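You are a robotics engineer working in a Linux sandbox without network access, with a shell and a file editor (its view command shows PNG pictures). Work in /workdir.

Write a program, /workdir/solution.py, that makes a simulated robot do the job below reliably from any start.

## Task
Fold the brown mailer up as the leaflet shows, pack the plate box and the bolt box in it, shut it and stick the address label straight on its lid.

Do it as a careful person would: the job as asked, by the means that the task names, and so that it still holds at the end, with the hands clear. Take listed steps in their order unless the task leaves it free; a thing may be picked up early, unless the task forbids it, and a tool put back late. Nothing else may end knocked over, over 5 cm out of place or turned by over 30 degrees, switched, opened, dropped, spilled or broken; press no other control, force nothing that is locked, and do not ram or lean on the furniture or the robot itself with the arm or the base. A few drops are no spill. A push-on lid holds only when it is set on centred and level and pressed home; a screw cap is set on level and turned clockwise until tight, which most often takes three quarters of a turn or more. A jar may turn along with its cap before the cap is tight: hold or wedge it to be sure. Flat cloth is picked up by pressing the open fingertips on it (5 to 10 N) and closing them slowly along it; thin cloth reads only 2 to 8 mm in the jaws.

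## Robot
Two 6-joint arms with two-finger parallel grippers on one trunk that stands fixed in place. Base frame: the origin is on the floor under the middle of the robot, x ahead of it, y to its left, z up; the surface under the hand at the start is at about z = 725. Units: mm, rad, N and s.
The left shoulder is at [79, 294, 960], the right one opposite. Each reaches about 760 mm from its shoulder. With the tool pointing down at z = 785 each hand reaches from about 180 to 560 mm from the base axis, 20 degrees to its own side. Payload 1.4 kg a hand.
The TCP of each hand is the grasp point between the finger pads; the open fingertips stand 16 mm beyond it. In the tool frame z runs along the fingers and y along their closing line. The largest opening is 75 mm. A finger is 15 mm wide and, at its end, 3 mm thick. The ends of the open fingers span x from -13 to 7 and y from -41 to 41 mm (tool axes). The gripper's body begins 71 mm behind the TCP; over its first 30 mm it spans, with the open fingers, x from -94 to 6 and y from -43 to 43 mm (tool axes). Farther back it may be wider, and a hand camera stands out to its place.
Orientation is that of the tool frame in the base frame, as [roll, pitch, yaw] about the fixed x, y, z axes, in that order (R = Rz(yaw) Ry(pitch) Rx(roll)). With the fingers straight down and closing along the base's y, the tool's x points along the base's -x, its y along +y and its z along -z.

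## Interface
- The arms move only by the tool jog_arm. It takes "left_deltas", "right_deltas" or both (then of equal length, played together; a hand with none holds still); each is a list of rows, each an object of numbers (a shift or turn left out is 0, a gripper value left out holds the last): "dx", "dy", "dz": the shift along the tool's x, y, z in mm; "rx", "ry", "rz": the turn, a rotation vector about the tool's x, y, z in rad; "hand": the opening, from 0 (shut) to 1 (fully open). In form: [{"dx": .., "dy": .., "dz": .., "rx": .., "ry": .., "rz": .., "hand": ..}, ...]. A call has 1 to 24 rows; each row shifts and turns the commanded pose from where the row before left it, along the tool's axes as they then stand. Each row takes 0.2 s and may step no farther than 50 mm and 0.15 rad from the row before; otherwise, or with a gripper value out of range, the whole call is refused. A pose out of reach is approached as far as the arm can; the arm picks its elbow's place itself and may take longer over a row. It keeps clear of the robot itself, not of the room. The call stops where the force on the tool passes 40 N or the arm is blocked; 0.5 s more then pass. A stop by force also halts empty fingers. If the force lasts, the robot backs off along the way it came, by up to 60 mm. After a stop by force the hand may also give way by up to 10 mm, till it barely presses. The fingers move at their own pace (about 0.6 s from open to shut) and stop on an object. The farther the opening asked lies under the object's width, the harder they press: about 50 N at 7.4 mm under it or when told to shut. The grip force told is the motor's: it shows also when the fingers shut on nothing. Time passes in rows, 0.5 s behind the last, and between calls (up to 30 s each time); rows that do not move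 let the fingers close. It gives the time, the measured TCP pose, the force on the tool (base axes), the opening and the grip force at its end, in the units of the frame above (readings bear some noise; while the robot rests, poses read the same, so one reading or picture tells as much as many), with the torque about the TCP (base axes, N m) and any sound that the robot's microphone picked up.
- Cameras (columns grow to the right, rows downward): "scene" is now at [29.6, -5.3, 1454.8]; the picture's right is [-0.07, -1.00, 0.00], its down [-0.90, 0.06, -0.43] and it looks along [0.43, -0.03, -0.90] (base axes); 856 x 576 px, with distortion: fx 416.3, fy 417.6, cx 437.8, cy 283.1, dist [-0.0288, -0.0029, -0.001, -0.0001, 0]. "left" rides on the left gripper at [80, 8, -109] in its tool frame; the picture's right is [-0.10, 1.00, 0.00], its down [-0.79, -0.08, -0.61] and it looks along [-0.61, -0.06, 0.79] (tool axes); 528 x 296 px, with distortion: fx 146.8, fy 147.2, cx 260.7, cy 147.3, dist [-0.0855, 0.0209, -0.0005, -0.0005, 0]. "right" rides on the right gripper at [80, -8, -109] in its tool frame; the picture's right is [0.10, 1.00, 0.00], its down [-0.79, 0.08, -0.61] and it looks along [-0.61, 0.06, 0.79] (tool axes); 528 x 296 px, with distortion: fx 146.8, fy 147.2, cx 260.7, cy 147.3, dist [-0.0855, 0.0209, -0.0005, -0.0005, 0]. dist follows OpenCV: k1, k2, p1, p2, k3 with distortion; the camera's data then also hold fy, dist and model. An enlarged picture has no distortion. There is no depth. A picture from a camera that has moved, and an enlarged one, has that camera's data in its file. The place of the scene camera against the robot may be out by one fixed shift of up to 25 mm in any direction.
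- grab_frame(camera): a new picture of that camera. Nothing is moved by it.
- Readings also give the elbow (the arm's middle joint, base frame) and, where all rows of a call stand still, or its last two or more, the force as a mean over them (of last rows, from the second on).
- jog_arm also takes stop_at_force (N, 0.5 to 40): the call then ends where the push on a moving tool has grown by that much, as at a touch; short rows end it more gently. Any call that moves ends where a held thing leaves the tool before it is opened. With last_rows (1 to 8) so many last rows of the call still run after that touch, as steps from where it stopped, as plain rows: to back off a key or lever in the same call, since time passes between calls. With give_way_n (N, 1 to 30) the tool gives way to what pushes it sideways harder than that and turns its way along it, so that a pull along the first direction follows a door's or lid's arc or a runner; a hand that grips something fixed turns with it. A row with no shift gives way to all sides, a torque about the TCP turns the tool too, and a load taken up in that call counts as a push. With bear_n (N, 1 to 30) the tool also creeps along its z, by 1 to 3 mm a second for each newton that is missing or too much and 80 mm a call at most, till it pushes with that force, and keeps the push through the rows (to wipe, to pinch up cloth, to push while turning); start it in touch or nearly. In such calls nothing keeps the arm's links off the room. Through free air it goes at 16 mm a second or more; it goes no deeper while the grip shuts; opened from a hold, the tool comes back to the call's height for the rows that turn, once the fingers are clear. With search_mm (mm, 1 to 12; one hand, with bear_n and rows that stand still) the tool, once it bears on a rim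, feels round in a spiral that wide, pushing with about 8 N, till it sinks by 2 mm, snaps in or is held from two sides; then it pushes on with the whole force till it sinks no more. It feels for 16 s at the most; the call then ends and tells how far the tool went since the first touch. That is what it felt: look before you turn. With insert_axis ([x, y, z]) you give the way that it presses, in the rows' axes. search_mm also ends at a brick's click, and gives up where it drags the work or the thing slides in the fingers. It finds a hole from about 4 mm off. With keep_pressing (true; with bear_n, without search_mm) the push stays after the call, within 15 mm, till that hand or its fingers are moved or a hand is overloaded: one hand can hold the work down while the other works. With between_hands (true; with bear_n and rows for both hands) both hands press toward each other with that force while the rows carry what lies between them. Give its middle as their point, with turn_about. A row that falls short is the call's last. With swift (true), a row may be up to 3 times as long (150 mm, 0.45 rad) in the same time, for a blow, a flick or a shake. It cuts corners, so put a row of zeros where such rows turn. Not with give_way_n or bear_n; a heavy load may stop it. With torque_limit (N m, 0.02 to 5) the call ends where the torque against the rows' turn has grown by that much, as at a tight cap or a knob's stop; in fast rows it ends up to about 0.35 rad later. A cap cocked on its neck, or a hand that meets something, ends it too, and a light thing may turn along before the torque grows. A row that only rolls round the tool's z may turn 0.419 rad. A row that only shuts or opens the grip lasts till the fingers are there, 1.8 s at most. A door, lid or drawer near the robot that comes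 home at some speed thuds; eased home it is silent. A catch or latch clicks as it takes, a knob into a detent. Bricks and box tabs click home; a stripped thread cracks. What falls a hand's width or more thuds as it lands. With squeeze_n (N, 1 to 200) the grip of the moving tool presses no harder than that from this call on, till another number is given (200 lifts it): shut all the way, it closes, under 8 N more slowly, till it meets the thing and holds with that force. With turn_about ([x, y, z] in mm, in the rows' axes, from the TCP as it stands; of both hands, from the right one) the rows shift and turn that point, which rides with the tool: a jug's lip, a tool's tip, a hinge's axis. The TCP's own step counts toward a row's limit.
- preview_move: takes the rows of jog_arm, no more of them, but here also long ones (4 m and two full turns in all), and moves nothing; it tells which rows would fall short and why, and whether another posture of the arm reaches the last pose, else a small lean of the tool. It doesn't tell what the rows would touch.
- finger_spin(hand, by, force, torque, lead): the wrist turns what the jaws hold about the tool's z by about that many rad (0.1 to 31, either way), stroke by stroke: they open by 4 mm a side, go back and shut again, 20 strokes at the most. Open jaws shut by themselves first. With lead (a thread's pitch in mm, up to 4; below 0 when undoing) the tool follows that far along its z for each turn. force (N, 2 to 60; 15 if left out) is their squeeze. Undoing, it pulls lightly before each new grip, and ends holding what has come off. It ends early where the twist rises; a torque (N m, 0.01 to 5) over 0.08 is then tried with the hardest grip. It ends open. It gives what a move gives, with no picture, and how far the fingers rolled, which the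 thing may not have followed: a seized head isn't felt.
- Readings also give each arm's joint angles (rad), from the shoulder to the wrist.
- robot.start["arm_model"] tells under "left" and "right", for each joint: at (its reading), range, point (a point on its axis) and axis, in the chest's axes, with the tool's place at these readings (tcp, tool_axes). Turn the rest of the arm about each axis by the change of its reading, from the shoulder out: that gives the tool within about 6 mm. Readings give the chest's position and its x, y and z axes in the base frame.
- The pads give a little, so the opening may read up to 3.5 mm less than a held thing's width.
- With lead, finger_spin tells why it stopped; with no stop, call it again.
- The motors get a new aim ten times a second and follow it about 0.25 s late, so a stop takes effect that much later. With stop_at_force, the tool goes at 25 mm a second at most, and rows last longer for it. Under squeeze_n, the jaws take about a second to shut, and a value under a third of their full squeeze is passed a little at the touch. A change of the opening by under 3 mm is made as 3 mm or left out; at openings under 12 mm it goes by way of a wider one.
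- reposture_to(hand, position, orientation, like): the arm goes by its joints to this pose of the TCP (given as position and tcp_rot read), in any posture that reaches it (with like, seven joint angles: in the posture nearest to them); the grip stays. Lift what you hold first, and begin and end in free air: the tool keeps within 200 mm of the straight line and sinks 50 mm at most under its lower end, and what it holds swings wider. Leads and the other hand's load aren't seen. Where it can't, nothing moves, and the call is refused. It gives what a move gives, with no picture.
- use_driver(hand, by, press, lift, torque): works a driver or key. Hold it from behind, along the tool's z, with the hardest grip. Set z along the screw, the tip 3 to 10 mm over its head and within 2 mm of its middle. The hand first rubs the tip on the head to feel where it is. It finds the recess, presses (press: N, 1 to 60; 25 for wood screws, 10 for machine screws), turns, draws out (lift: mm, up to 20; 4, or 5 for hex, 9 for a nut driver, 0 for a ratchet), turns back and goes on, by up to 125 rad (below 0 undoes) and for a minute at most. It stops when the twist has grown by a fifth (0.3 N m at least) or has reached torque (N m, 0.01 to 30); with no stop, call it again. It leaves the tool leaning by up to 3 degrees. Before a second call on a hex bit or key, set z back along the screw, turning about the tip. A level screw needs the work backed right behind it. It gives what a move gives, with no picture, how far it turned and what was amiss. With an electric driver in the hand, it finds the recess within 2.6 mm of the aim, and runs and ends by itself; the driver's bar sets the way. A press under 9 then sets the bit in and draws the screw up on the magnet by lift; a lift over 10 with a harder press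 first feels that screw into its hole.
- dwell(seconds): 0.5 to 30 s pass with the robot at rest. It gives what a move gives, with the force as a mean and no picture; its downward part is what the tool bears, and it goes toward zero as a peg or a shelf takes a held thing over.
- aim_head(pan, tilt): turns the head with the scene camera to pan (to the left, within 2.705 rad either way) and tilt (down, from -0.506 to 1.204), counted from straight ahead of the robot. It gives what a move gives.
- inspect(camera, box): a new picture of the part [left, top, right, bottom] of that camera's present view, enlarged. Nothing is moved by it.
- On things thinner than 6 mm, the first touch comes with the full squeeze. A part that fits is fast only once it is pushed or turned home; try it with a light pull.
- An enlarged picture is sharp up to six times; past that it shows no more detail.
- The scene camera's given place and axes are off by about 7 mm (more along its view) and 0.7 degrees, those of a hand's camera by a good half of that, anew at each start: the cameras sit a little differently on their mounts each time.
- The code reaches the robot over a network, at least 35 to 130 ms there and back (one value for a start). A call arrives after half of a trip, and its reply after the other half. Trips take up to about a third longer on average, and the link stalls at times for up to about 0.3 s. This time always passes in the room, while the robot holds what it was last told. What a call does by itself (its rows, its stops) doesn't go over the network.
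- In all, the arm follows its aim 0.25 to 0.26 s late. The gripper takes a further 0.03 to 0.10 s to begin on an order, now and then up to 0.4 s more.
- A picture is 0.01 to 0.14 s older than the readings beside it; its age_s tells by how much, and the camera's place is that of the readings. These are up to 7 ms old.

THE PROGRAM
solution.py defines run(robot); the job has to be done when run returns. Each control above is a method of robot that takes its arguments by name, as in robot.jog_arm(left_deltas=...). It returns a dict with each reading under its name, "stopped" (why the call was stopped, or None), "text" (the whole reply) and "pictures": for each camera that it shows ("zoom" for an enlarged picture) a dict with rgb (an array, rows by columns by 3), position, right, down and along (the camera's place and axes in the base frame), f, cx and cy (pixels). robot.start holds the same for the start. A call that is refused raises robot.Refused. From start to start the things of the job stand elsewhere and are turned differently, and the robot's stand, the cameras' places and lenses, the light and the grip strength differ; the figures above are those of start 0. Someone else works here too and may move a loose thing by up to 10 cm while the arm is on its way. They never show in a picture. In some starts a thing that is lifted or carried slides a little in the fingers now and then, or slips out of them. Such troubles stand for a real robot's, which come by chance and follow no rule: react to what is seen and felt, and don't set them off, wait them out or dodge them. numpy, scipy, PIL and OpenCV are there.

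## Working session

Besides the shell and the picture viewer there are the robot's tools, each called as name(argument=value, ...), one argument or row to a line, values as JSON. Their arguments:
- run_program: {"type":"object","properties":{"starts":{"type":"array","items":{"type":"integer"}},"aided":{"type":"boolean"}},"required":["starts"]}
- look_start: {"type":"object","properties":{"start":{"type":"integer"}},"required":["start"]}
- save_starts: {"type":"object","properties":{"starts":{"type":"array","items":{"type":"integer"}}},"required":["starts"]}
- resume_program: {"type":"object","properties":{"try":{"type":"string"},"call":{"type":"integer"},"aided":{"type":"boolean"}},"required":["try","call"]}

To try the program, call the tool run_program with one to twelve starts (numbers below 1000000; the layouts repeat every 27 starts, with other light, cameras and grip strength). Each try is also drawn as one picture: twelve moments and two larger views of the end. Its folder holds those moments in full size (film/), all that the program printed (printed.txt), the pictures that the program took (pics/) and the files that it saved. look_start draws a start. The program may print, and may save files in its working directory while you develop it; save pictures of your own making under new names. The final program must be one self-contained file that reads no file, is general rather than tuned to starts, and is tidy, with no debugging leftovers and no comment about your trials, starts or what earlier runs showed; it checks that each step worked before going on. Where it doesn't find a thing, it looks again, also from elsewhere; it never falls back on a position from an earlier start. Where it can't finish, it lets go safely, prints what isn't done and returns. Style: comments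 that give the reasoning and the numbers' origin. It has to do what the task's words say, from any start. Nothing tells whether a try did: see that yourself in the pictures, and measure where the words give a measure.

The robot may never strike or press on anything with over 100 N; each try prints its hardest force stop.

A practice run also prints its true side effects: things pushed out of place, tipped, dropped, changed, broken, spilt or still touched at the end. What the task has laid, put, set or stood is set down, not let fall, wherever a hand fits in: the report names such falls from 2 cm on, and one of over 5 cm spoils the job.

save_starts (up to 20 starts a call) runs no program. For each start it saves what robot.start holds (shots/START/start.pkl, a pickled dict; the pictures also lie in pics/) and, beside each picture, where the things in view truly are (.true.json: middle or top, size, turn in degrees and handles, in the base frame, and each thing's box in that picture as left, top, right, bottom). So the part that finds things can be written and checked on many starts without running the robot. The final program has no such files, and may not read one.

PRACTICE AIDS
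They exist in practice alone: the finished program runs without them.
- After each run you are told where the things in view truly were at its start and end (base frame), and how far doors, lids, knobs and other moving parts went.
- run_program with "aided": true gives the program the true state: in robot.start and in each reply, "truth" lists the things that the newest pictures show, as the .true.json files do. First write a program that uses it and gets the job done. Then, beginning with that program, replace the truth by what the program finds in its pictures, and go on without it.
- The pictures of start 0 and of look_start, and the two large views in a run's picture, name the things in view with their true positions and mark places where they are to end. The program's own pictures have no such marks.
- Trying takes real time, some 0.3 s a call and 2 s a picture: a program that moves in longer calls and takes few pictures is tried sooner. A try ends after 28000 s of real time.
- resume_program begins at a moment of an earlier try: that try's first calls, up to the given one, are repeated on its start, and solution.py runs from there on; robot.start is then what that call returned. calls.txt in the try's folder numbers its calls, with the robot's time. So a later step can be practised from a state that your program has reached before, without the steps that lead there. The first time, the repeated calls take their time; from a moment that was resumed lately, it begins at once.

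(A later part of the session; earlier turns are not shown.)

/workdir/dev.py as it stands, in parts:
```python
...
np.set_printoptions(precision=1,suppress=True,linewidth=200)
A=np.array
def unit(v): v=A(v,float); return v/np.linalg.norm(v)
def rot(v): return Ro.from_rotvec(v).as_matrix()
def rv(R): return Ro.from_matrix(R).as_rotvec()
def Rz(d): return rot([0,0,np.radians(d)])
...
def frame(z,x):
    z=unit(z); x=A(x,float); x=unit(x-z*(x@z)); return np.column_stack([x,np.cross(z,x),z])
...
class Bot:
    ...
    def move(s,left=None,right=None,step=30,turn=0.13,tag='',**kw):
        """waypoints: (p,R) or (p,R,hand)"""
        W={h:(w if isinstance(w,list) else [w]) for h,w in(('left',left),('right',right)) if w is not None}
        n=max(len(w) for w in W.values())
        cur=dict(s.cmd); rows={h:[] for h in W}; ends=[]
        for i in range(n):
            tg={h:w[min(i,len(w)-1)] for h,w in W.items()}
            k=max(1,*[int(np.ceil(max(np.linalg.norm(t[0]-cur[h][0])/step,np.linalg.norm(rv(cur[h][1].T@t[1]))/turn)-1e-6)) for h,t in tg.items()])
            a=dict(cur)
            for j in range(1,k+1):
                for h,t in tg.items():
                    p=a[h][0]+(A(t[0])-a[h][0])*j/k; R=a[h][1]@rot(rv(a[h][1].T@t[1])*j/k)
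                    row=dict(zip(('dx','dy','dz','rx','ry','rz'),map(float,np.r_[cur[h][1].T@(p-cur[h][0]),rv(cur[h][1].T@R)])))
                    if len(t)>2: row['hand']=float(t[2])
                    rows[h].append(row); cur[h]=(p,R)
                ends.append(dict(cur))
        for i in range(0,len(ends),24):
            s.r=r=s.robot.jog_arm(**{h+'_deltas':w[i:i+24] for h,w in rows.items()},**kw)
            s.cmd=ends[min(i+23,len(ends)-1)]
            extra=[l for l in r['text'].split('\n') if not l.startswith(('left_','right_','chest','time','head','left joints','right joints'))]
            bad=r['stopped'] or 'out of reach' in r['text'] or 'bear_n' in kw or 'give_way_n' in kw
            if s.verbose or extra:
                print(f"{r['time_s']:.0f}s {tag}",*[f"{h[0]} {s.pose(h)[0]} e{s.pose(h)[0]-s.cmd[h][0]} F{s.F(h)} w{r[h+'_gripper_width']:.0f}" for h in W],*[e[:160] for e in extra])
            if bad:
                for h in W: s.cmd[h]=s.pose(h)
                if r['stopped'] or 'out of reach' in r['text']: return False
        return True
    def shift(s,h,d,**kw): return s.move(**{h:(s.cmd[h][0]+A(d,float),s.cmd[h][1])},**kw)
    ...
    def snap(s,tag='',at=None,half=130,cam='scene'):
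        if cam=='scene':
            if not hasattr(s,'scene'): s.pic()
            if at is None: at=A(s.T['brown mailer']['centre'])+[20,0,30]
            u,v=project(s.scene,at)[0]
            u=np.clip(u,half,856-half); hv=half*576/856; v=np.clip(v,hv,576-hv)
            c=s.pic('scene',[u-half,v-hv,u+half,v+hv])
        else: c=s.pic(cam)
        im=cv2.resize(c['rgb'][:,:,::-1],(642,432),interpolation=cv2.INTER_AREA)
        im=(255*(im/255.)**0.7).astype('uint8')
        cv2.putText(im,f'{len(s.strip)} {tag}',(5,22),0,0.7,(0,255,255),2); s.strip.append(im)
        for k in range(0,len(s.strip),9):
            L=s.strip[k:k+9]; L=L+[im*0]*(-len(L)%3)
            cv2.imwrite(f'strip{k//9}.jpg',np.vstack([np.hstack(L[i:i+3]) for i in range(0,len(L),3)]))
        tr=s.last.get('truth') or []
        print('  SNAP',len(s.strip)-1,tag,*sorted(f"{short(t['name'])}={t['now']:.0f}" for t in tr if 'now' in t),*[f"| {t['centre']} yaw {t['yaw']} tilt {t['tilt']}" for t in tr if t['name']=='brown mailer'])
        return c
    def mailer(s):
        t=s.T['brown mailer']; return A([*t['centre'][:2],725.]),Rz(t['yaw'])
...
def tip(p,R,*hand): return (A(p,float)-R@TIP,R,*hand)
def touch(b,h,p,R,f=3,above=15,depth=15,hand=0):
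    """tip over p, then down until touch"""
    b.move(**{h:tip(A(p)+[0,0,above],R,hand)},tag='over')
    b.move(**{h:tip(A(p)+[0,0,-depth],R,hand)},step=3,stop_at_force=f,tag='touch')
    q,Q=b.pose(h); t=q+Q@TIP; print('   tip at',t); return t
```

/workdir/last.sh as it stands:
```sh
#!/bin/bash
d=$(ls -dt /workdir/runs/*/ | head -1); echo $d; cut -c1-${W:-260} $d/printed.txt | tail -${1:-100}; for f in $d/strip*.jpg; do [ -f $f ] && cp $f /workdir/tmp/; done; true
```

```bash
cd /workdir; ./last.sh
```

```text
/workdir/runs/007_start10/
2s  l [393.8 284.3 839.9] e[-1.2 -0.4  0.9] F[-2.1 -1.5  0.1] w0 r [392.5 -18.2 841.7] e[-2.5 -3.   2. ] F[-1.5 -0.7  0.5] w0
3s over r [395.3 -14.4 760.4] e[0.3 0.8 2.7] F[-0.8 -0.1  1. ] w0
6s touch r [394.8 -14.7 743.5] e[-0.2  0.5 15.8] F[0.4 1.2 0.2] w0 stopped in row 8 (right hand): the force on the tool changed by as much as was asked; the commanded pose now lies on the row's line, as far along as the tool go
   tip at [393.8  -8.5 728.7]
6s  r [395.  -14.6 743.6] e[0.2 0.1 3.1] F[ 1.9  1.  -0.5] w0
7s  r [394.9 -14.8 743.1] e[ 0.1 -0.1  5.6] F[-0.9  0.   1.1] w0
8s  r [395.2 -15.1 742.6] e[ 0.4 -0.4  8.1] F[-0.6 -1.2  3.7] w0
9s over l [396.2 284.1 757.8] e[ 1.2 -0.6  3.8] F[-2.  -1.2  1.7] w0
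11s touch l [395.  283.7 741.6] e[ 0.  -1.  17.6] F[ 0.1  0.1 -0.4] w0 stopped in row 7 (left hand): the force on the tool changed by as much as was asked; the commanded pose now lies on the row's line, as far along as the tool got
   tip at [394.  276.1 727.5]
  SNAP 0 touch BACK=-0 FRONT=0 Lbe=0 Lfe=0 Lin=-0 Lout=0 Ltop=-0 Rbe=0 Rfe=0 Rout=0 Rtop=-0 | [394.0, 21.0, 726.0] yaw -90.0 tilt 0
13s  l [395.3 281.9 741.5] e[0.3 5.2 0.9] F[2.8 2.6 1.9] w0
14s  l [395.9 279.2 741.6] e[0.9 7.5 1. ] F[0.5 3.4 1.9] w0
15s  l [396.5 275.3 741.7] e[1.5 8.6 1.1] F[1.2 2.6 1.9] w0
16s  l [396.3 268.2 741.9] e[1.3 5.5 1.3] F[0.3 1.8 1.8] w0
17s  l [396.6 267.1 741.7] e[1.6 8.4 1.1] F[0.1 2.8 1.9] w0
  SNAP 1 pushed BACK=-0 FRONT=0 Lbe=0 Lfe=0 Lin=-0 Lout=0 Ltop=-0 Rbe=0 Rfe=0 Rout=0 Rtop=-0 | [394.0, 20.0, 727.0] yaw -90.0 tilt 0
20s  l [394.7 249.9 757.9] e[-0.3  2.9 -3.1] F[-0.5  0.3  0. ] w0
  SNAP 2 10 BACK=-0 FRONT=0 Lbe=0 Lfe=0 Lin=0 Lout=0 Ltop=0 Rbe=0 Rfe=0 Rout=0 Rtop=-0 | [394.0, 18.0, 727.0] yaw -90.0 tilt 0
22s  l [393.4 213.9 811.5] e[-1.6  3.  -4.3] F[-0.4 -0.4 -1.1] w0
  SNAP 3 45 BACK=-0 FRONT=0 Lbe=0 Lfe=0 Lin=0 Lout=0 Ltop=0 Rbe=0 Rfe=0 Rout=0 Rtop=-0 | [394.0, 18.0, 727.0] yaw -90.0 tilt 0
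25s  l [393.9 138.5 841.2] e[-1.1  1.8 -0.4] F[-1.7  0.9  1.1] w0
  SNAP 4 90 BACK=-0 FRONT=0 Lbe=0 Lfe=0 Lin=0 Lout=0 Ltop=0 Rbe=0 Rfe=0 Rout=0 Rtop=-0 | [394.0, 18.0, 727.0] yaw -90.0 tilt 0
29s  l [394.1 288.2 859.5] e[-0.9 -0.5  0.5] F[-2.5 -1.4  0.6] w0
  SNAP 5 released BACK=-0 FRONT=0 Lin=0 Lout=0 Ltop=-0 Rbe=0 Rfe=0 Rin=-0 Rout=0 Rtop=-0 lid=0 | [394.0, 18.0, 727.0] yaw -90.0 tilt 0
  SNAP 6 10 s BACK=-0 FRONT=0 Lin=0 Lout=-0 Ltop=-0 Rbe=0 Rfe=0 Rin=0 Rout=-0 Rtop=-0 lid=0 | [394.0, 18.0, 727.0] yaw -90.0 tilt 0
```

View /workdir/tmp/strip0.jpg

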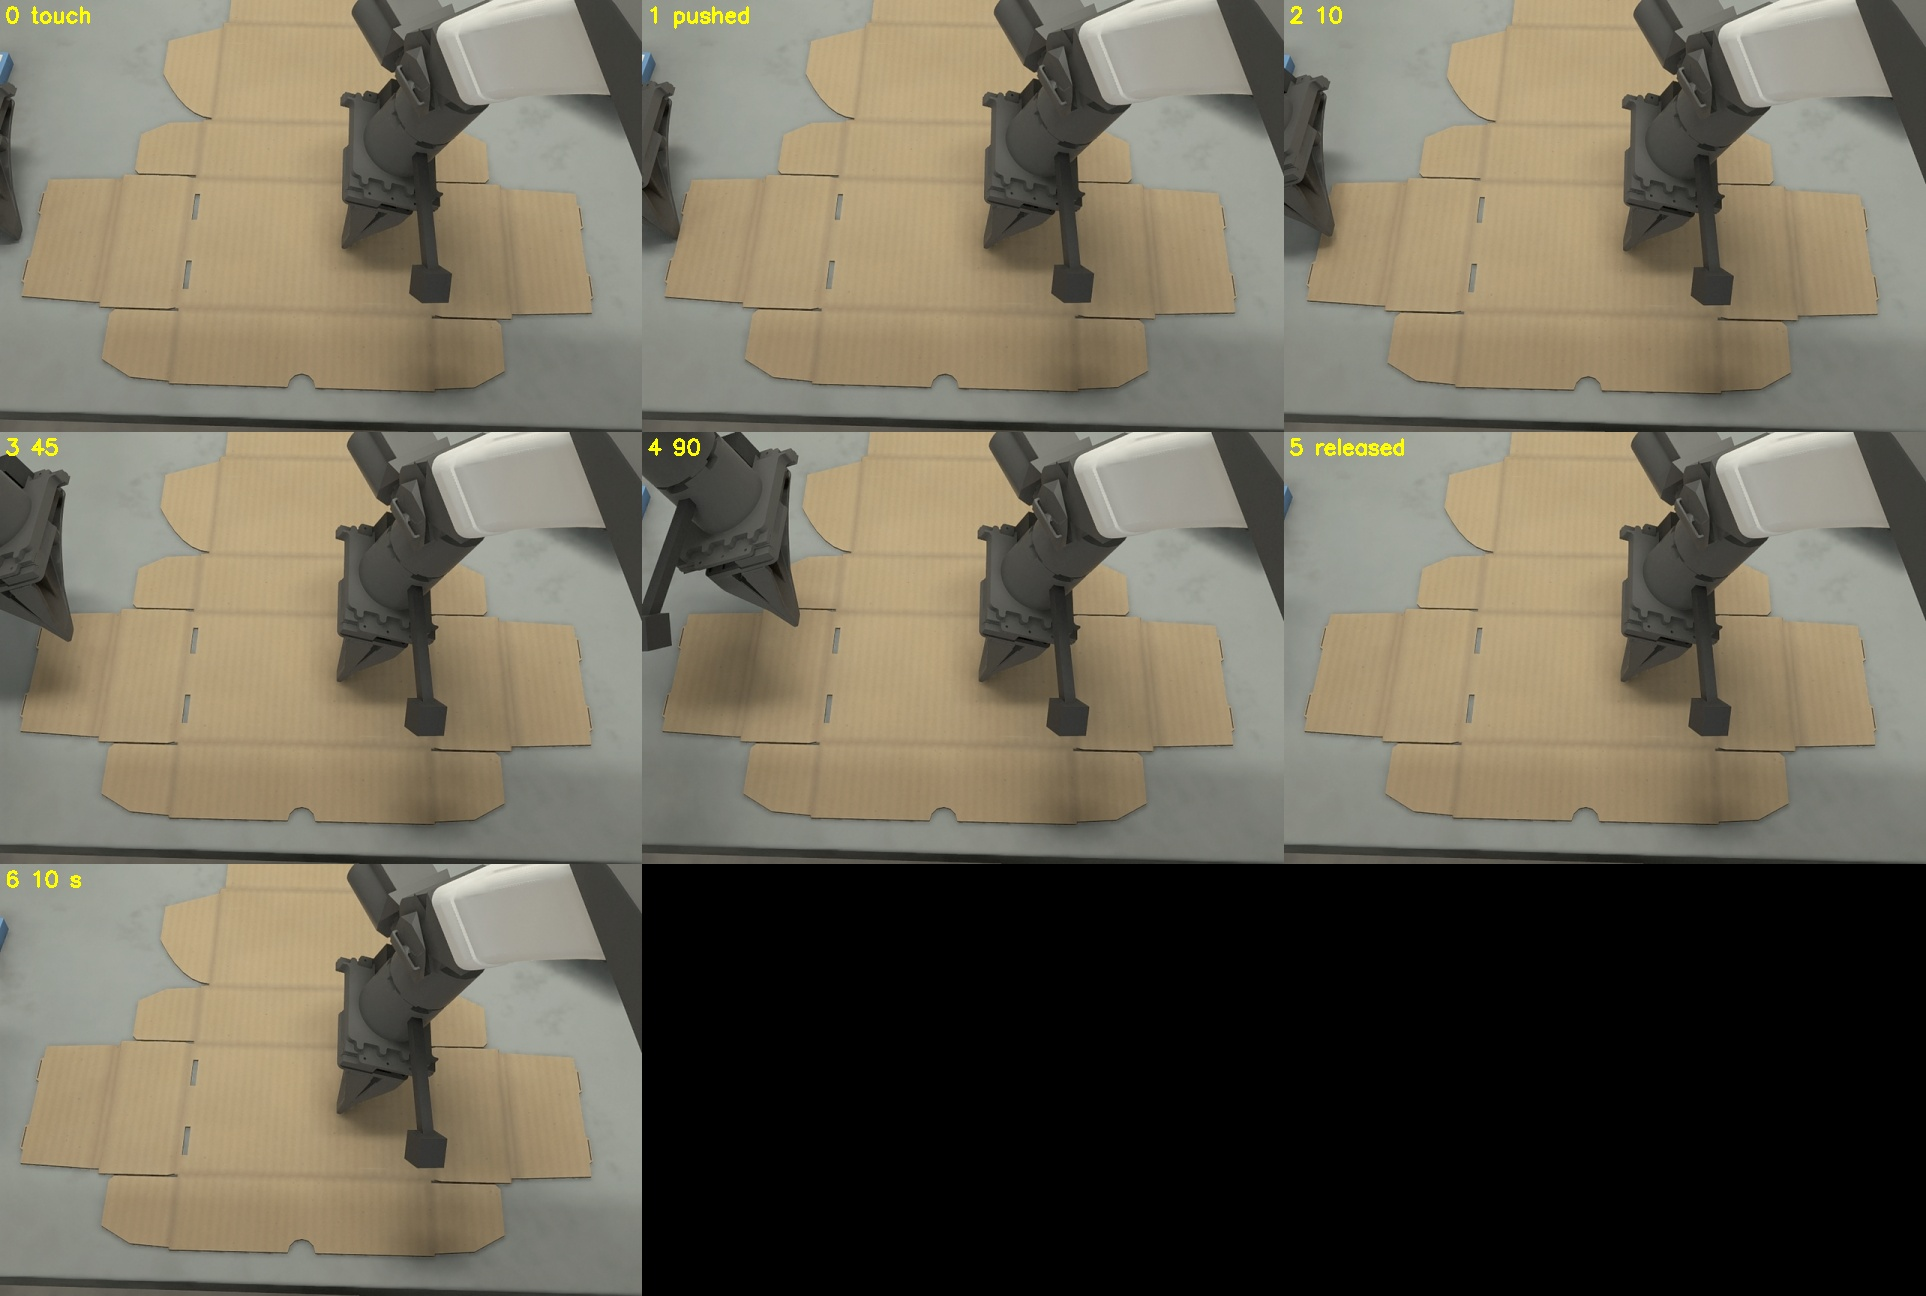

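```bash
cd /workdir
python3 - <<'E'
s=open('dev.py').read()
s=s.replace("A=np.array\n","A=np.array\ndef log(*a):\n    with open('log.txt','a') as f: print(*a,file=f)\n",1)
s=s.replace("                print(f\"{r['time_s']","                log(f\"{r['time_s']").replace("        print('  SNAP'","        log('  SNAP'").replace("print('   tip at'","log('   tip at'")
s=s.replace("*[e[:160] for e in extra]","*[e[:(16 if 'as was asked' in e else 150)] for e in extra]")
s=s.replace("if 'now' in t)","if 'now' in t and abs(t['now'])>1)").replace("(642,432)","(535,360)")
open('dev.py','w').write(s)
E
sed -i 's/printed.txt/log.txt/' last.sh
cat > solution.py <<'E'
import sys; sys.path.insert(0,'/workdir')
from dev import *
def run(robot):
    b=Bot(robot); o,M=b.mailer(); W=lambda x,y,z=0:o+M@A([x,y,z],float)
    RR=frame(M@[-np.sin(.4),0,-np.cos(.4)],M@[0,-1,0])
    b.move(right=tip(W(30,0,100),RR,0))
    t=touch(b,'right',W(30,0,3),RR)
    b.shift('right',[0,0,-30],step=5)
    for tilt in (0.2,0.55,0.9):
        RL=frame(M@[np.sin(tilt),0,-np.cos(tilt)],M@[0,-1,0])
        b.move(left=tip(W(-252,0,60),RL,0))
        t=touch(b,'left',W(-252,0,0),RL); z0=t[2]-725
        b.move(left=tip(W(-252,0,z0-7),RL),step=3)
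        for x in (-235,-215):
            b.move(left=tip(W(x,0,z0-5),RL),step=3)
        b.snap('pushed',at=W(-230,0),half=70)
        b.move(left=tip(W(-215,0,z0+5),RL),step=2)
        b.snap('5',at=W(-230,0),half=70)
        b.move(left=tip(W(-212,0,z0+25),RL),step=3)
        b.snap('25',at=W(-230,0),half=70)
        b.move(left=tip(W(-270,0,z0+25),RL))
        o,M=b.mailer()
E
```

```text
(no output)
```

run_program(
  starts=[10],
  aided=true,
)

```text
start 10: the program ran to its end; ended at 52 s after 41 calls; force stops 0; side effects: kit box is still touched; picture: runs/008_start10/film.png
truly, at the start (base frame, mm): brown mailer middle [394.0, 21.0, 726.0], turned -90.0 degrees; plate box middle [336.0, 366.0, 735.0], turned -179.0 degrees; brown mailer inside top [398.0, 21.0, 728.0], turned -90.0 degrees; bolt box middle [536.0, 351.0, 734.0], turned 176.0 degrees; address label middle [570.0, -256.0, 800.0], turned -124.0 degrees; brown mailer left inner wall middle [394.0, 230.0, 726.0], turned to 0.0 degrees (shut 90.0, open 0.0); brown mailer left wall top middle [394.0, 196.0, 726.0], turned to 0.0 degrees (shut 90.0, open 0.0); brown mailer left outer wall middle [394.0, 161.0, 726.0], turned to 0.0 degrees (shut 90.0, open 0.0); brown mailer right front ear middle [302.0, -111.0, 726.0], turned to -0.0 degrees (shut 90.0, open 0.0); brown mailer front wall middle [301.0, 21.0, 726.0], turned to 0.0 degrees (shut 90.0, open 0.0); brown mailer left front ear middle [302.0, 153.0, 726.0], turned to -0.0 degrees (shut 90.0, open 0.0); brown mailer left back ear middle [486.0, 153.0, 726.0], turned to 0.0 degrees (shut 90.0, open 0.0); brown mailer right outer wall middle [394.0, -119.0, 726.0], turned to 0.0 degrees (shut 90.0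, open 0.0); brown mailer right wall top middle [393.0, -154.0, 726.0], turned to 0.0 degrees (shut 90.0, open 0.0); brown mailer right inner wall middle [393.0, -188.0, 726.0], turned to 0.0 degrees (shut 90.0, open 0.0); brown mailer right back ear middle [485.0, -112.0, 726.0], turned to 0.0 degrees (shut 90.0, open 0.0)
truly, at the end (base frame, mm): brown mailer middle [402.0, -38.0, 727.0], turned -86.0 degrees; plate box middle [336.0, 366.0, 735.0], turned -179.0 degrees; brown mailer inside top [406.0, -37.0, 728.0], turned -86.0 degrees; bolt box middle [536.0, 351.0, 734.0], turned 176.0 degrees; address label middle [570.0, -256.0, 800.0], turned -124.0 degrees; brown mailer front wall middle [310.0, -44.0, 727.0], turned to 0.0 degrees (shut 90.0, open 0.0); brown mailer left inner wall middle [389.0, 171.0, 727.0], turned to 0.0 degrees (shut 90.0, open 0.0); brown mailer back wall middle [495.0, -31.0, 727.0], turned to -0.0 degrees (shut 90.0, open 0.0); brown mailer left outer wall middle [393.0, 102.0, 727.0], turned to -0.0 degrees (shut 90.0, open 0.0); brown mailer left wall top middle [391.0, 137.0, 727.0], turned to 0.1 degrees (shut 90.0, open 0.0); brown mailer left front ear middle [302.0, 89.0, 727.0], turned to 0.0 degrees (shut 90.0, open 0.0); brown mailer left back ear middle [485.0, 101.0, 727.0], turned to 0.0 degrees (shut 90.0, open 0.0); brown mailer right outer wall middle [411.0, -177.0, 727.0], turned to 0.0 degrees (shut 90.0, open 0.0); brown mailer right front ear middle [319.0, -176.0, 727.0], turned to 0.0 degrees (shut 90.0, open 0.0); brown mailer right back ear middle [502.0, -164.0, 727.0], turned to 0.0 degrees (shut 90.0, open 0.0); brown mailer lid middle [586.0, -26.0, 726.0], turned to 0.0 degrees (shut 90.0, open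 0.0)
truly, parts that move: brown mailer left inner wall turns from 90 (shut) to 0 (open) degrees: 0 at the start, 0 to 0 on the way, 0 at the end; brown mailer left wall top turns from 90 (shut) to 0 (open) degrees: 0 at the start, 0 to 0.1 on the way, 0.1 at the end; brown mailer left outer wall turns from 90 (shut) to 0 (open) degrees: 0 at the start, 0 to 0.8 on the way, -0 at the end; brown mailer right front ear turns from 90 (shut) to 0 (open) degrees: -0 at the start, -0 to -0 on the way, 0 at the end; brown mailer front wall turns from 90 (shut) to 0 (open) degrees: 0 at the start, 0 to 0 on the way, 0 at the end; brown mailer left front ear turns from 90 (shut) to 0 (open) degrees: -0 at the start, -0 to -0 on the way, 0 at the end; brown mailer left back ear turns from 90 (shut) to 0 (open) degrees: 0 at the start, 0 to 0 on the way, 0 at the end; brown mailer right outer wall turns from 90 (shut) to 0 (open) degrees: 0 at the start, 0 to 0 on the way, 0 at the end
```

```bash
cd /workdir; ./last.sh
```

```text
/workdir/runs/008_start10/
2s  r [392.8 -15.6 840.7] e[-2.2 -0.4  1. ] F[-1.7 -0.7 -0.4] w0
3s over r [397.4 -14.8 762.5] e[2.4 0.4 4.8] F[-0.1 -0.3  1.7] w0
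6s touch r [395.6 -14.9 743.3] e[ 0.6  0.3 15.6] F[0.2 1.3 1.3] w0 stopped in row 9
   tip at [394.7  -8.7 728.5]
8s  r [398.  -10.5 740.9] e[ 2.4  4.4 27.6] F[-4.3 -5.9 12.7] w0
9s  l [396.4 276.3 804. ] e[1.4 0.1 3.3] F[ 1.9 -1.1  0.1] w0
10s over l [396.6 275.5 758.3] e[ 1.6 -0.7  2.6] F[0.5 1.  1.2] w0
12s touch l [395.2 275.5 741.7] e[ 0.2 -0.7 16. ] F[-1.4 -1.   1.1] w0 stopped in row 8
   tip at [394.3 272.4 726. ]
14s  l [396.  276.2 740.7] e[1. 0. 6.] F[-1.2  0.6  3.6] w0
15s  l [396.  272.1 741.1] e[ 1.  12.9  4.4] F[0.6 3.6 5.7] w0
17s  l [396.8 252.6 740.9] e[ 1.8 13.4  4.2] F[-0.8  5.   4. ] w0
  SNAP 0 pushed | [397.0, 14.0, 727.0] yaw -90.0 tilt 0
19s  l [394.8 246.6 742.9] e[-0.2  7.4 -3.8] F[ 1.   1.6 -0.1] w0
  SNAP 1 5 | [398.0, 7.0, 726.0] yaw -89.0 tilt 0
22s  l [392.1 239.7 762.3] e[-2.9  3.5 -4.4] F[-0.2 -0.3 -0.4] w0
  SNAP 2 25 | [398.0, 6.0, 727.0] yaw -89.0 tilt 0
23s  l [390.7 294.6 763.8] e[-4.3  0.4 -2.9] F[-0.1 -0.5 -0.1] w0
24s  l [391.  265.9 796.6] e[-3.5 -0.4 -2. ] F[ 1.3  0.2 -0.5] w0
25s over l [394.5 267.5 754. ] e[0.  1.2 0.4] F[ 0.  -0.7  0.7] w0
27s touch l [392.8 267.5 741.7] e[-1.7  1.2 18.1] F[-2.8 -1.1  0.2] w0 stopped in row 6
   tip at [391.9 259.1 728.1]
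28s  l [393.9 266.3 741. ] e[-0.6 -0.   6.3] F[-1.2  1.1  3.2] w0
30s  l [394.9 261.9 741.5] e[ 0.1 12.6  4.8] F[-0.5  5.9  5.4] w0
32s  l [399.5 249.7 741.7] e[ 4.4 20.4  5. ] F[-0.8  8.2  6.6] w0
  SNAP 3 pushed | [398.0, 4.0, 727.0] yaw -89.0 tilt 0
34s  l [396.3 233.8 744.3] e[ 1.2  4.5 -2.4] F[ 1.  -0.1 -0.7] w0
  SNAP 4 5 | [399.0, -14.0, 727.0] yaw -88.0 tilt 0
36s  l [395.5 229.5 762.3] e[ 0.3  3.2 -4.4] F[ 0.1  0.7 -1.1] w0
  SNAP 5 25 | [399.0, -14.0, 727.0] yaw -88.0 tilt 0
37s  l [395.6 285.1 764.9] e[ 1.5  0.8 -1.8] F[-1.8 -0.1  1.1] w0
39s  l [392.  249.6 794.8] e[ 1.2 -0.8 -0.1] F[-0.7 -1.1  0.8] w0
40s over l [390.6 249.6 750.7] e[-0.2 -0.8  0.8] F[-0.7 -0.9  0.9] w0
42s touch l [390.7 248.9 739.6] e[-0.1 -1.5 19.7] F[ 0.3 -1.3  0.1] w0 stopped in row 6
   tip at [390.1 236.3 729.7]
43s  l [391.5 249.6 738.8] e[ 0.7 -0.8  6.2] F[-1.1 -0.8  2.1] w0
45s  l [393.8 242.6 739.3] e[2.4 9.2 4.7] F[-0.2  4.4  4.1] w0
47s  l [399.4 226.4 740.3] e[ 7.3 13.   5.7] F[-0.4  4.7  4.8] w0
  SNAP 6 pushed | [401.0, -27.0, 727.0] yaw -87.0 tilt 0
48s  l [394.7 216.9 741.3] e[ 2.6  3.5 -3.3] F[ 1.3  1.1 -0.6] w0
  SNAP 7 5 | [402.0, -38.0, 727.0] yaw -86.0 tilt 0
51s  l [393.9 213.7 760.7] e[ 1.7  3.3 -3.9] F[ 0.4  1.1 -0.1] w0
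  SNAP 8 25 | [402.0, -38.0, 727.0] yaw -86.0 tilt 0
52s  l [391.4 267.9 765.6] e[ 1.3 -0.5  1. ] F[-2.  -2.   0.8] w0
```

View /workdir/tmp/strip0.jpg

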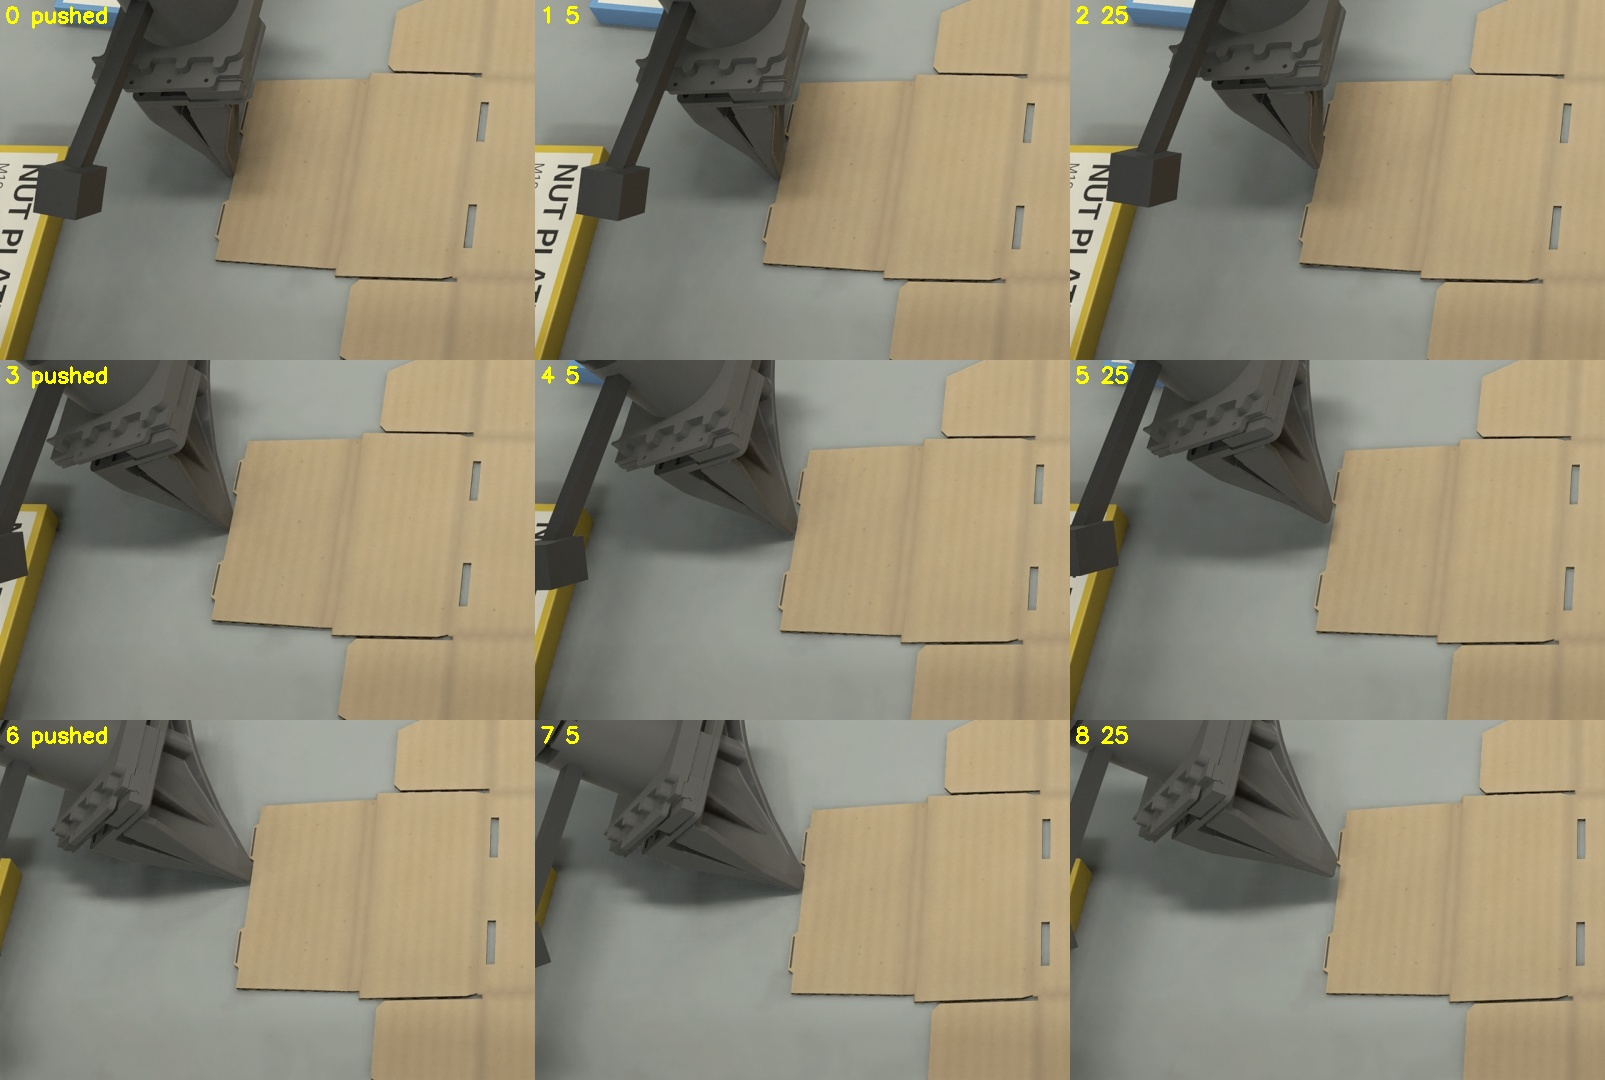

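```bash
cd /workdir; sed -i "s/w{r\[h+'_gripper_width'\]:.0f}\" for h in W\]/w{r[h+'_gripper_width']:.0f}\" for h in (W if s.verbose!=2 else s.kin)]/" dev.py
cat > solution.py <<'E'
import sys; sys.path.insert(0,'/workdir')
from dev import *
def run(robot):
    b=Bot(robot); o,M=b.mailer(); W=lambda x,y,z=0:o+M@A([x,y,z],float)
    RR=frame(M@[-np.sin(.1),0,-np.cos(.1)],M@[0,-1,0])
    b.move(right=tip(W(30,0,100),RR,0))
    t=touch(b,'right',W(30,0,3),RR)
    b.shift('right',[0,0,-30],step=5); b.verbose=2
    for k,tilt in enumerate((0.4,0.4)):
        if k: b.move(right=[b.cmd['right']]*5,bear_n=20,keep_pressing=True)
        RL=frame(M@[np.sin(tilt),0,-np.cos(tilt)],M@[0,-1,0])
        b.move(left=tip(W(-252,0,60),RL,0))
        t=touch(b,'left',W(-252,0,0),RL); z0=t[2]-725
        b.move(left=tip(W(-252,0,z0-3),RL),step=3)
        for x in (-235,-215):
            b.move(left=tip(W(x,0,z0-2),RL),step=3)
        b.snap('pushed',at=W(-100,0),half=110)
        b.move(left=tip(W(-215,0,z0+8),RL),step=2)
        b.snap('5',at=W(-100,0),half=110)
        b.move(left=tip(W(-212,0,z0+25),RL),step=3)
        b.snap('25',at=W(-100,0),half=110)
        b.move(left=tip(W(-270,0,z0+25),RL))
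        o,M=b.mailer()
E
```

```text
(no output)
```

run_program(
  starts=[10],
  aided=true,
)

```text
start 10: the program ran to its end; ended at 38 s after 30 calls; force stops 0; side effects: kit box is still touched; picture: runs/009_start10/film.png
truly, at the start (base frame, mm): brown mailer middle [394.0, 21.0, 726.0], turned -90.0 degrees; plate box middle [336.0, 366.0, 735.0], turned -179.0 degrees; brown mailer inside top [398.0, 21.0, 728.0], turned -90.0 degrees; bolt box middle [536.0, 351.0, 734.0], turned 176.0 degrees; address label middle [570.0, -256.0, 800.0], turned -124.0 degrees; brown mailer left inner wall middle [394.0, 230.0, 726.0], turned to 0.0 degrees (shut 90.0, open 0.0); brown mailer left wall top middle [394.0, 196.0, 726.0], turned to 0.0 degrees (shut 90.0, open 0.0); brown mailer left outer wall middle [394.0, 161.0, 726.0], turned to 0.0 degrees (shut 90.0, open 0.0); brown mailer right front ear middle [302.0, -111.0, 726.0], turned to -0.0 degrees (shut 90.0, open 0.0); brown mailer front wall middle [301.0, 21.0, 726.0], turned to 0.0 degrees (shut 90.0, open 0.0); brown mailer left front ear middle [302.0, 153.0, 726.0], turned to -0.0 degrees (shut 90.0, open 0.0); brown mailer left back ear middle [486.0, 153.0, 726.0], turned to 0.0 degrees (shut 90.0, open 0.0); brown mailer right outer wall middle [394.0, -119.0, 726.0], turned to 0.0 degrees (shut 90.0, open 0.0); brown mailer right wall top middle [393.0, -154.0, 726.0], turned to 0.0 degrees (shut 90.0, open 0.0); brown mailer right inner wall middle [393.0, -188.0, 726.0], turned to 0.0 degrees (shut 90.0, open 0.0); brown mailer right back ear middle [485.0, -112.0, 726.0], turned to 0.0 degrees (shut 90.0, open 0.0)
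truly, at the end (base frame, mm): brown mailer middle [396.0, 1.0, 726.0], turned -89.0 degrees; plate box middle [336.0, 366.0, 735.0], turned -179.0 degrees; brown mailer inside top [400.0, 1.0, 728.0], turned -89.0 degrees; bolt box middle [536.0, 351.0, 734.0], turned 176.0 degrees; address label middle [570.0, -256.0, 800.0], turned -124.0 degrees; brown mailer left inner wall middle [390.0, 210.0, 727.0], turned to 0.0 degrees (shut 90.0, open 0.0); brown mailer front wall middle [303.0, -1.0, 726.0], turned to 0.0 degrees (shut 90.0, open 0.0); brown mailer back wall middle [489.0, 4.0, 726.0], turned to 0.0 degrees (shut 90.0, open 0.0); brown mailer left wall top middle [391.0, 176.0, 727.0], turned to 0.0 degrees (shut 90.0, open 0.0); brown mailer right outer wall middle [399.0, -139.0, 726.0], turned to 0.0 degrees (shut 90.0, open 0.0); brown mailer left outer wall middle [392.0, 141.0, 726.0], turned to -0.0 degrees (shut 90.0, open 0.0); brown mailer right front ear middle [307.0, -133.0, 727.0], turned to 0.0 degrees (shut 90.0, open 0.0); brown mailer right back ear middle [491.0, -129.0, 727.0], turned to 0.0 degrees (shut 90.0, open 0.0); brown mailer right wall top middle [400.0, -173.0, 727.0], turned to 0.0 degrees (shut 90.0, open 0.0); brown mailer left back ear middle [484.0, 136.0, 727.0], turned to 0.0 degrees (shut 90.0, open 0.0); brown mailer left front ear middle [301.0, 131.0, 727.0], turned to 0.0 degrees (shut 90.0, open 0.0)
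truly, parts that move: brown mailer left inner wall turns from 90 (shut) to 0 (open) degrees: 0 at the start, 0 to 0 on the way, 0 at the end; brown mailer left wall top turns from 90 (shut) to 0 (open) degrees: 0 at the start, 0 to 0 on the way, 0 at the end; brown mailer left outer wall turns from 90 (shut) to 0 (open) degrees: 0 at the start, 0 to 0 on the way, -0 at the end; brown mailer right front ear turns from 90 (shut) to 0 (open) degrees: -0 at the start, -0 to -0 on the way, 0 at the end; brown mailer front wall turns from 90 (shut) to 0 (open) degrees: 0 at the start, 0 to 0 on the way, 0 at the end; brown mailer left front ear turns from 90 (shut) to 0 (open) degrees: -0 at the start, -0 to -0 on the way, 0 at the end; brown mailer left back ear turns from 90 (shut) to 0 (open) degrees: 0 at the start, 0 to 0 on the way, 0 at the end; brown mailer right outer wall turns from 90 (shut) to 0 (open) degrees: 0 at the start, 0 to 0 on the way, 0 at the end
```

```bash
cd /workdir; ./last.sh
```

```text
/workdir/runs/009_start10/
2s  r [392.9 -10.8 843. ] e[-2.1 -0.2  2.1] F[ 1.5  1.  -0.6] w0
3s over r [396.9 -10.1 764.5] e[1.9 0.5 5.6] F[-0.3 -0.1  1.4] w0
5s touch r [396.   -9.5 745. ] e[ 1.   1.1 16.1] F[1.3 1.8 0.7] w0 stopped in row 8
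   tip at [395.1  -7.9 729.1]
7s  r [396.   -9.4 743.3] e[ 0.   0.1 28.3] F[-2.2 -2.8 11.9] w0
9s  l [393.7 278.4 801.8] e[-1.3 -0.8  2.1] F[-0.3  0.   1. ] w0 r [395.9  -9.4 743.4] e[-0.1  0.1 28.4] F[-1.2 -2.4  8.4] w0
10s over l [396.5 278.7 757.4] e[ 1.5 -0.5  2.7] F[-0.3  0.8  1.2] w0 r [395.9  -9.4 743.4] e[-0.1  0.1 28.4] F[-1.4 -2.3  9.4] w0
12s touch l [395.2 279.1 742.1] e[ 0.2 -0.1 17.4] F[-1.2 -1.   1.1] w0 r [394.4 -10.2 745.3] e[-1.6 -0.7 30.3] F[0.6 0.6 0. ] w0 stopped in row 7
   tip at [394.2 272.9 727.4]
13s  l [396.1 277.7 741.7] e[ 1.1 -1.5  2.6] F[1.9 1.8 1.1] w0 r [394.7  -9.9 745.2] e[-1.3 -0.4 30.2] F[ 0.3 -0.6  1.1] w0
15s  l [396.6 272.5 742. ] e[ 1.6 10.3  1.9] F[1.1 3.8 3.2] w0 r [394.8  -9.9 745.1] e[-1.2 -0.4 30.1] F[-0.3  0.1  0.5] w0
17s  l [398.2 256.7 742. ] e[ 3.2 14.5  1.9] F[0.1 6.1 4.1] w0 r [394.8  -9.8 745.1] e[-1.2 -0.3 30.1] F[-0.7  0.5  0.1] w0
  SNAP 0 pushed | [395.0, 14.0, 727.0] yaw -90.0 tilt 0
19s  l [394.3 245.6 747. ] e[-0.7  3.4 -3.1] F[ 1.4  0.2 -0.4] w0 r [394.8  -9.8 745.1] e[-1.2 -0.3 30.1] F[-0.1 -0.1  0.5] w0
  SNAP 1 5 | [396.0, 1.0, 727.0] yaw -89.0 tilt 0
21s  l [392.7 241.6 763. ] e[-2.3  2.4 -4.1] F[ 0.2 -0.3 -0.4] w0 r [394.8  -9.8 745. ] e[-1.2 -0.3 30. ] F[-0.2 -0.8 -0.7] w0
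  SNAP 2 25 | [396.0, 1.0, 727.0] yaw -89.0 tilt 0
22s  l [393.3 297.4 767.2] e[-1.7  0.2  0.1] F[-2.  -0.8  0.6] w0 r [394.9  -9.7 745. ] e[-1.1 -0.2 30. ] F[-0.1 -0.3 -0.1] w0
24s  l [393.3 297.5 767.4] e[-1.7  0.3  0.3] F[-1.1 -0.3  0.3] w0 r [394.6  -9.  743.3] e[-1.4  0.5 28.3] F[-2.8 -3.3  7.5] w0
25s  l [390.5 259.8 798.7] e[-2.   0.6 -1. ] F[ 0.5  0.6 -0.5] w0 r [394.6  -8.8 742.8] e[ 0.   0.2 -0.5] F[-2.9 -6.7 15.4] w0
26s over l [393.3 260.1 755.8] e[0.8 0.9 1.1] F[-1.1  0.4  0.2] w0 r [394.5  -8.6 742.9] e[-0.1  0.4 -0.4] F[-4.2 -4.5 15.6] w0
28s touch l [392.5 260.1 742.7] e[ 0.   0.9 18. ] F[ 1.3  0.8 -0.8] w0 r [394.6  -8.6 742.9] e[ 0.   0.4 -0.4] F[-3.1 -5.3 16.3] w0 stopped in row 7
   tip at [391.7 253.8 728. ]
29s  l [392.7 259.2 742.1] e[ 0.2 -0.   2.4] F[-1.6  0.9  0.5] w0 r [394.6  -8.6 742.9] e[ 0.   0.4 -0.4] F[-2.6 -5.5 16.4] w0
31s  l [394.2 250.4 742.3] e[1.4 8.2 1.6] F[0.  2.9 1.7] w0 r [394.6  -8.6 742.9] e[ 0.   0.4 -0.4] F[-2.3 -4.5 15.6] w0
33s  l [395.1 242.5 742.2] e[ 2.  20.3  1.5] F[1.2 7.  4.2] w0 r [394.7  -8.6 742.9] e[ 0.1  0.4 -0.4] F[-3.3 -4.5 16.2] w0
  SNAP 3 pushed | [396.0, 1.0, 726.0] yaw -89.0 tilt 0
35s  l [394.3 242.7 743.6] e[ 1.2 20.5 -7.1] F[ 0.7  5.8 -0.4] w0 r [394.6  -8.7 742.9] e[ 0.   0.3 -0.4] F[-2.3 -6.2 15.5] w0
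  SNAP 4 5 | [396.0, 1.0, 726.0] yaw -89.0 tilt 0
37s  l [390.4 220.9 762.8] e[-2.8  1.7 -4.9] F[-1.2  0.8 -0.5] w0 r [394.7  -8.6 742.9] e[ 0.1  0.4 -0.4] F[-2.3 -4.6 16.1] w0
  SNAP 5 25 | [396.0, 1.0, 726.0] yaw -89.0 tilt 0
38s  l [393.  276.7 767.1] e[ 0.8 -0.5 -0.6] F[0.5 0.8 0.9] w0 r [394.7  -8.6 742.9] e[ 0.1  0.4 -0.4] F[-2.6 -5.8 17.2] w0
```

```bash
cd /workdir
cat > solution.py <<'E'
import sys; sys.path.insert(0,'/workdir')
from dev import *
def run(robot):
    b=Bot(robot); o,M=b.mailer(); W=lambda x,y,z=0:o+M@A([x,y,z],float)
    RR=frame(M@[-np.sin(.1),0,-np.cos(.1)],M@[0,-1,0])
    b.move(right=tip(W(30,0,100),RR,0)); b.verbose=False
    t=touch(b,'right',W(30,0,3),RR)
    b.move(right=[b.cmd['right']]*8,bear_n=28,keep_pressing=True)
    for tilt,hand in ((0,0),(0.15,1),(0.4,1),(0.75,1),(1.1,1),(1.1,0)):
        log('== tilt',tilt,'hand',hand)
        RL=frame(M@[np.sin(tilt),0,-np.cos(tilt)],M@[0,-1,0])
        sg=np.sign(-RL[:,1]@M[:,0]); off=RL@A([0,sg*38.5*hand,0])
        Wt=lambda x,y,z: W(x,y,z)-off
        b.verbose=False
        b.move(left=tip(Wt(-252,0,60),RL,hand))
        t=touch(b,'left',Wt(-252,0,0),RL,hand=hand); z0=(t+off)[2]-725; log('z0',z0)
        b.verbose=True
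        b.move(left=[tip(Wt(-252,0,z0-4),RL),tip(Wt(-210,0,z0-4),RL)],step=3)
        for z in (6,12,22):
            b.move(left=tip(Wt(-210,0,z0+z),RL),step=1)
            if z>6: b.snap(f'{tilt} {hand} {z}',at=W(-200,0),half=70)
        b.verbose=False
        b.move(left=tip(Wt(-270,0,z0+25),RL))
        o,M=b.mailer()
E
```

```text
(no output)
```

run_program(
  starts=[10],
  aided=true,
)

```text
start 10: the program ran to its end; ended at 108 s after 65 calls; force stops 0; side effects: kit box is still touched; picture: runs/010_start10/film.png
truly, at the start (base frame, mm): brown mailer middle [394.0, 21.0, 726.0], turned -90.0 degrees; plate box middle [336.0, 366.0, 735.0], turned -179.0 degrees; brown mailer inside top [398.0, 21.0, 728.0], turned -90.0 degrees; bolt box middle [536.0, 351.0, 734.0], turned 176.0 degrees; address label middle [570.0, -256.0, 800.0], turned -124.0 degrees; brown mailer left inner wall middle [394.0, 230.0, 726.0], turned to 0.0 degrees (shut 90.0, open 0.0); brown mailer left wall top middle [394.0, 196.0, 726.0], turned to 0.0 degrees (shut 90.0, open 0.0); brown mailer left outer wall middle [394.0, 161.0, 726.0], turned to 0.0 degrees (shut 90.0, open 0.0); brown mailer right front ear middle [302.0, -111.0, 726.0], turned to -0.0 degrees (shut 90.0, open 0.0); brown mailer front wall middle [301.0, 21.0, 726.0], turned to 0.0 degrees (shut 90.0, open 0.0); brown mailer left front ear middle [302.0, 153.0, 726.0], turned to -0.0 degrees (shut 90.0, open 0.0); brown mailer left back ear middle [486.0, 153.0, 726.0], turned to 0.0 degrees (shut 90.0, open 0.0); brown mailer right outer wall middle [394.0, -119.0, 726.0], turned to 0.0 degrees (shut 90.0, open 0.0); brown mailer right wall top middle [393.0, -154.0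, 726.0], turned to 0.0 degrees (shut 90.0, open 0.0); brown mailer right inner wall middle [393.0, -188.0, 726.0], turned to 0.0 degrees (shut 90.0, open 0.0); brown mailer right back ear middle [485.0, -112.0, 726.0], turned to 0.0 degrees (shut 90.0, open 0.0)
truly, at the end (base frame, mm): brown mailer middle [394.0, 21.0, 726.0], turned -90.0 degrees; plate box middle [336.0, 366.0, 735.0], turned -179.0 degrees; brown mailer inside top [398.0, 21.0, 728.0], turned -90.0 degrees; bolt box middle [545.0, 331.0, 734.0], turned -171.0 degrees; address label middle [570.0, -256.0, 800.0], turned -124.0 degrees; brown mailer left inner wall middle [394.0, 231.0, 726.0], turned to 0.0 degrees (shut 90.0, open 0.0); brown mailer back wall middle [487.0, 21.0, 726.0], turned to 0.0 degrees (shut 90.0, open 0.0); brown mailer front wall middle [301.0, 22.0, 726.0], turned to 0.0 degrees (shut 90.0, open 0.0); brown mailer right outer wall middle [394.0, -119.0, 726.0], turned to 0.0 degrees (shut 90.0, open 0.0); brown mailer left wall top middle [394.0, 196.0, 727.0], turned to -0.0 degrees (shut 90.0, open 0.0); brown mailer right back ear middle [486.0, -111.0, 726.0], turned to 0.0 degrees (shut 90.0, open 0.0); brown mailer right front ear middle [302.0, -111.0, 726.0], turned to 0.0 degrees (shut 90.0, open 0.0); brown mailer right wall top middle [394.0, -153.0, 726.0], turned to -0.0 degrees (shut 90.0, open 0.0); brown mailer left outer wall middle [394.0, 161.0, 727.0], turned to 0.0 degrees (shut 90.0, open 0.0); brown mailer left back ear middle [486.0, 154.0, 726.0], turned to 0.0 degrees (shut 90.0, open 0.0); brown mailer right inner wall middle [394.0, -188.0, 726.0], turned to -0.0 degrees (shut 90.0, open 0.0)
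truly, parts that move: brown mailer left inner wall turns from 90 (shut) to 0 (open) degrees: 0 at the start, 0 to 4.1 on the way, 0 at the end; brown mailer left wall top turns from 90 (shut) to 0 (open) degrees: 0 at the start, 0 to 4.3 on the way, -0 at the end; brown mailer left outer wall turns from 90 (shut) to 0 (open) degrees: 0 at the start, 0 to 5.3 on the way, 0 at the end; brown mailer right front ear turns from 90 (shut) to 0 (open) degrees: -0 at the start, -0 to -0 on the way, 0 at the end; brown mailer front wall turns from 90 (shut) to 0 (open) degrees: 0 at the start, 0 to 0 on the way, 0 at the end; brown mailer left front ear turns from 90 (shut) to 0 (open) degrees: -0 at the start, -0 to -0 on the way, 0 at the end; brown mailer left back ear turns from 90 (shut) to 0 (open) degrees: 0 at the start, 0 to 0 on the way, 0 at the end; brown mailer right outer wall turns from 90 (shut) to 0 (open) degrees: 0 at the start, 0 to 0 on the way, 0 at the end
```

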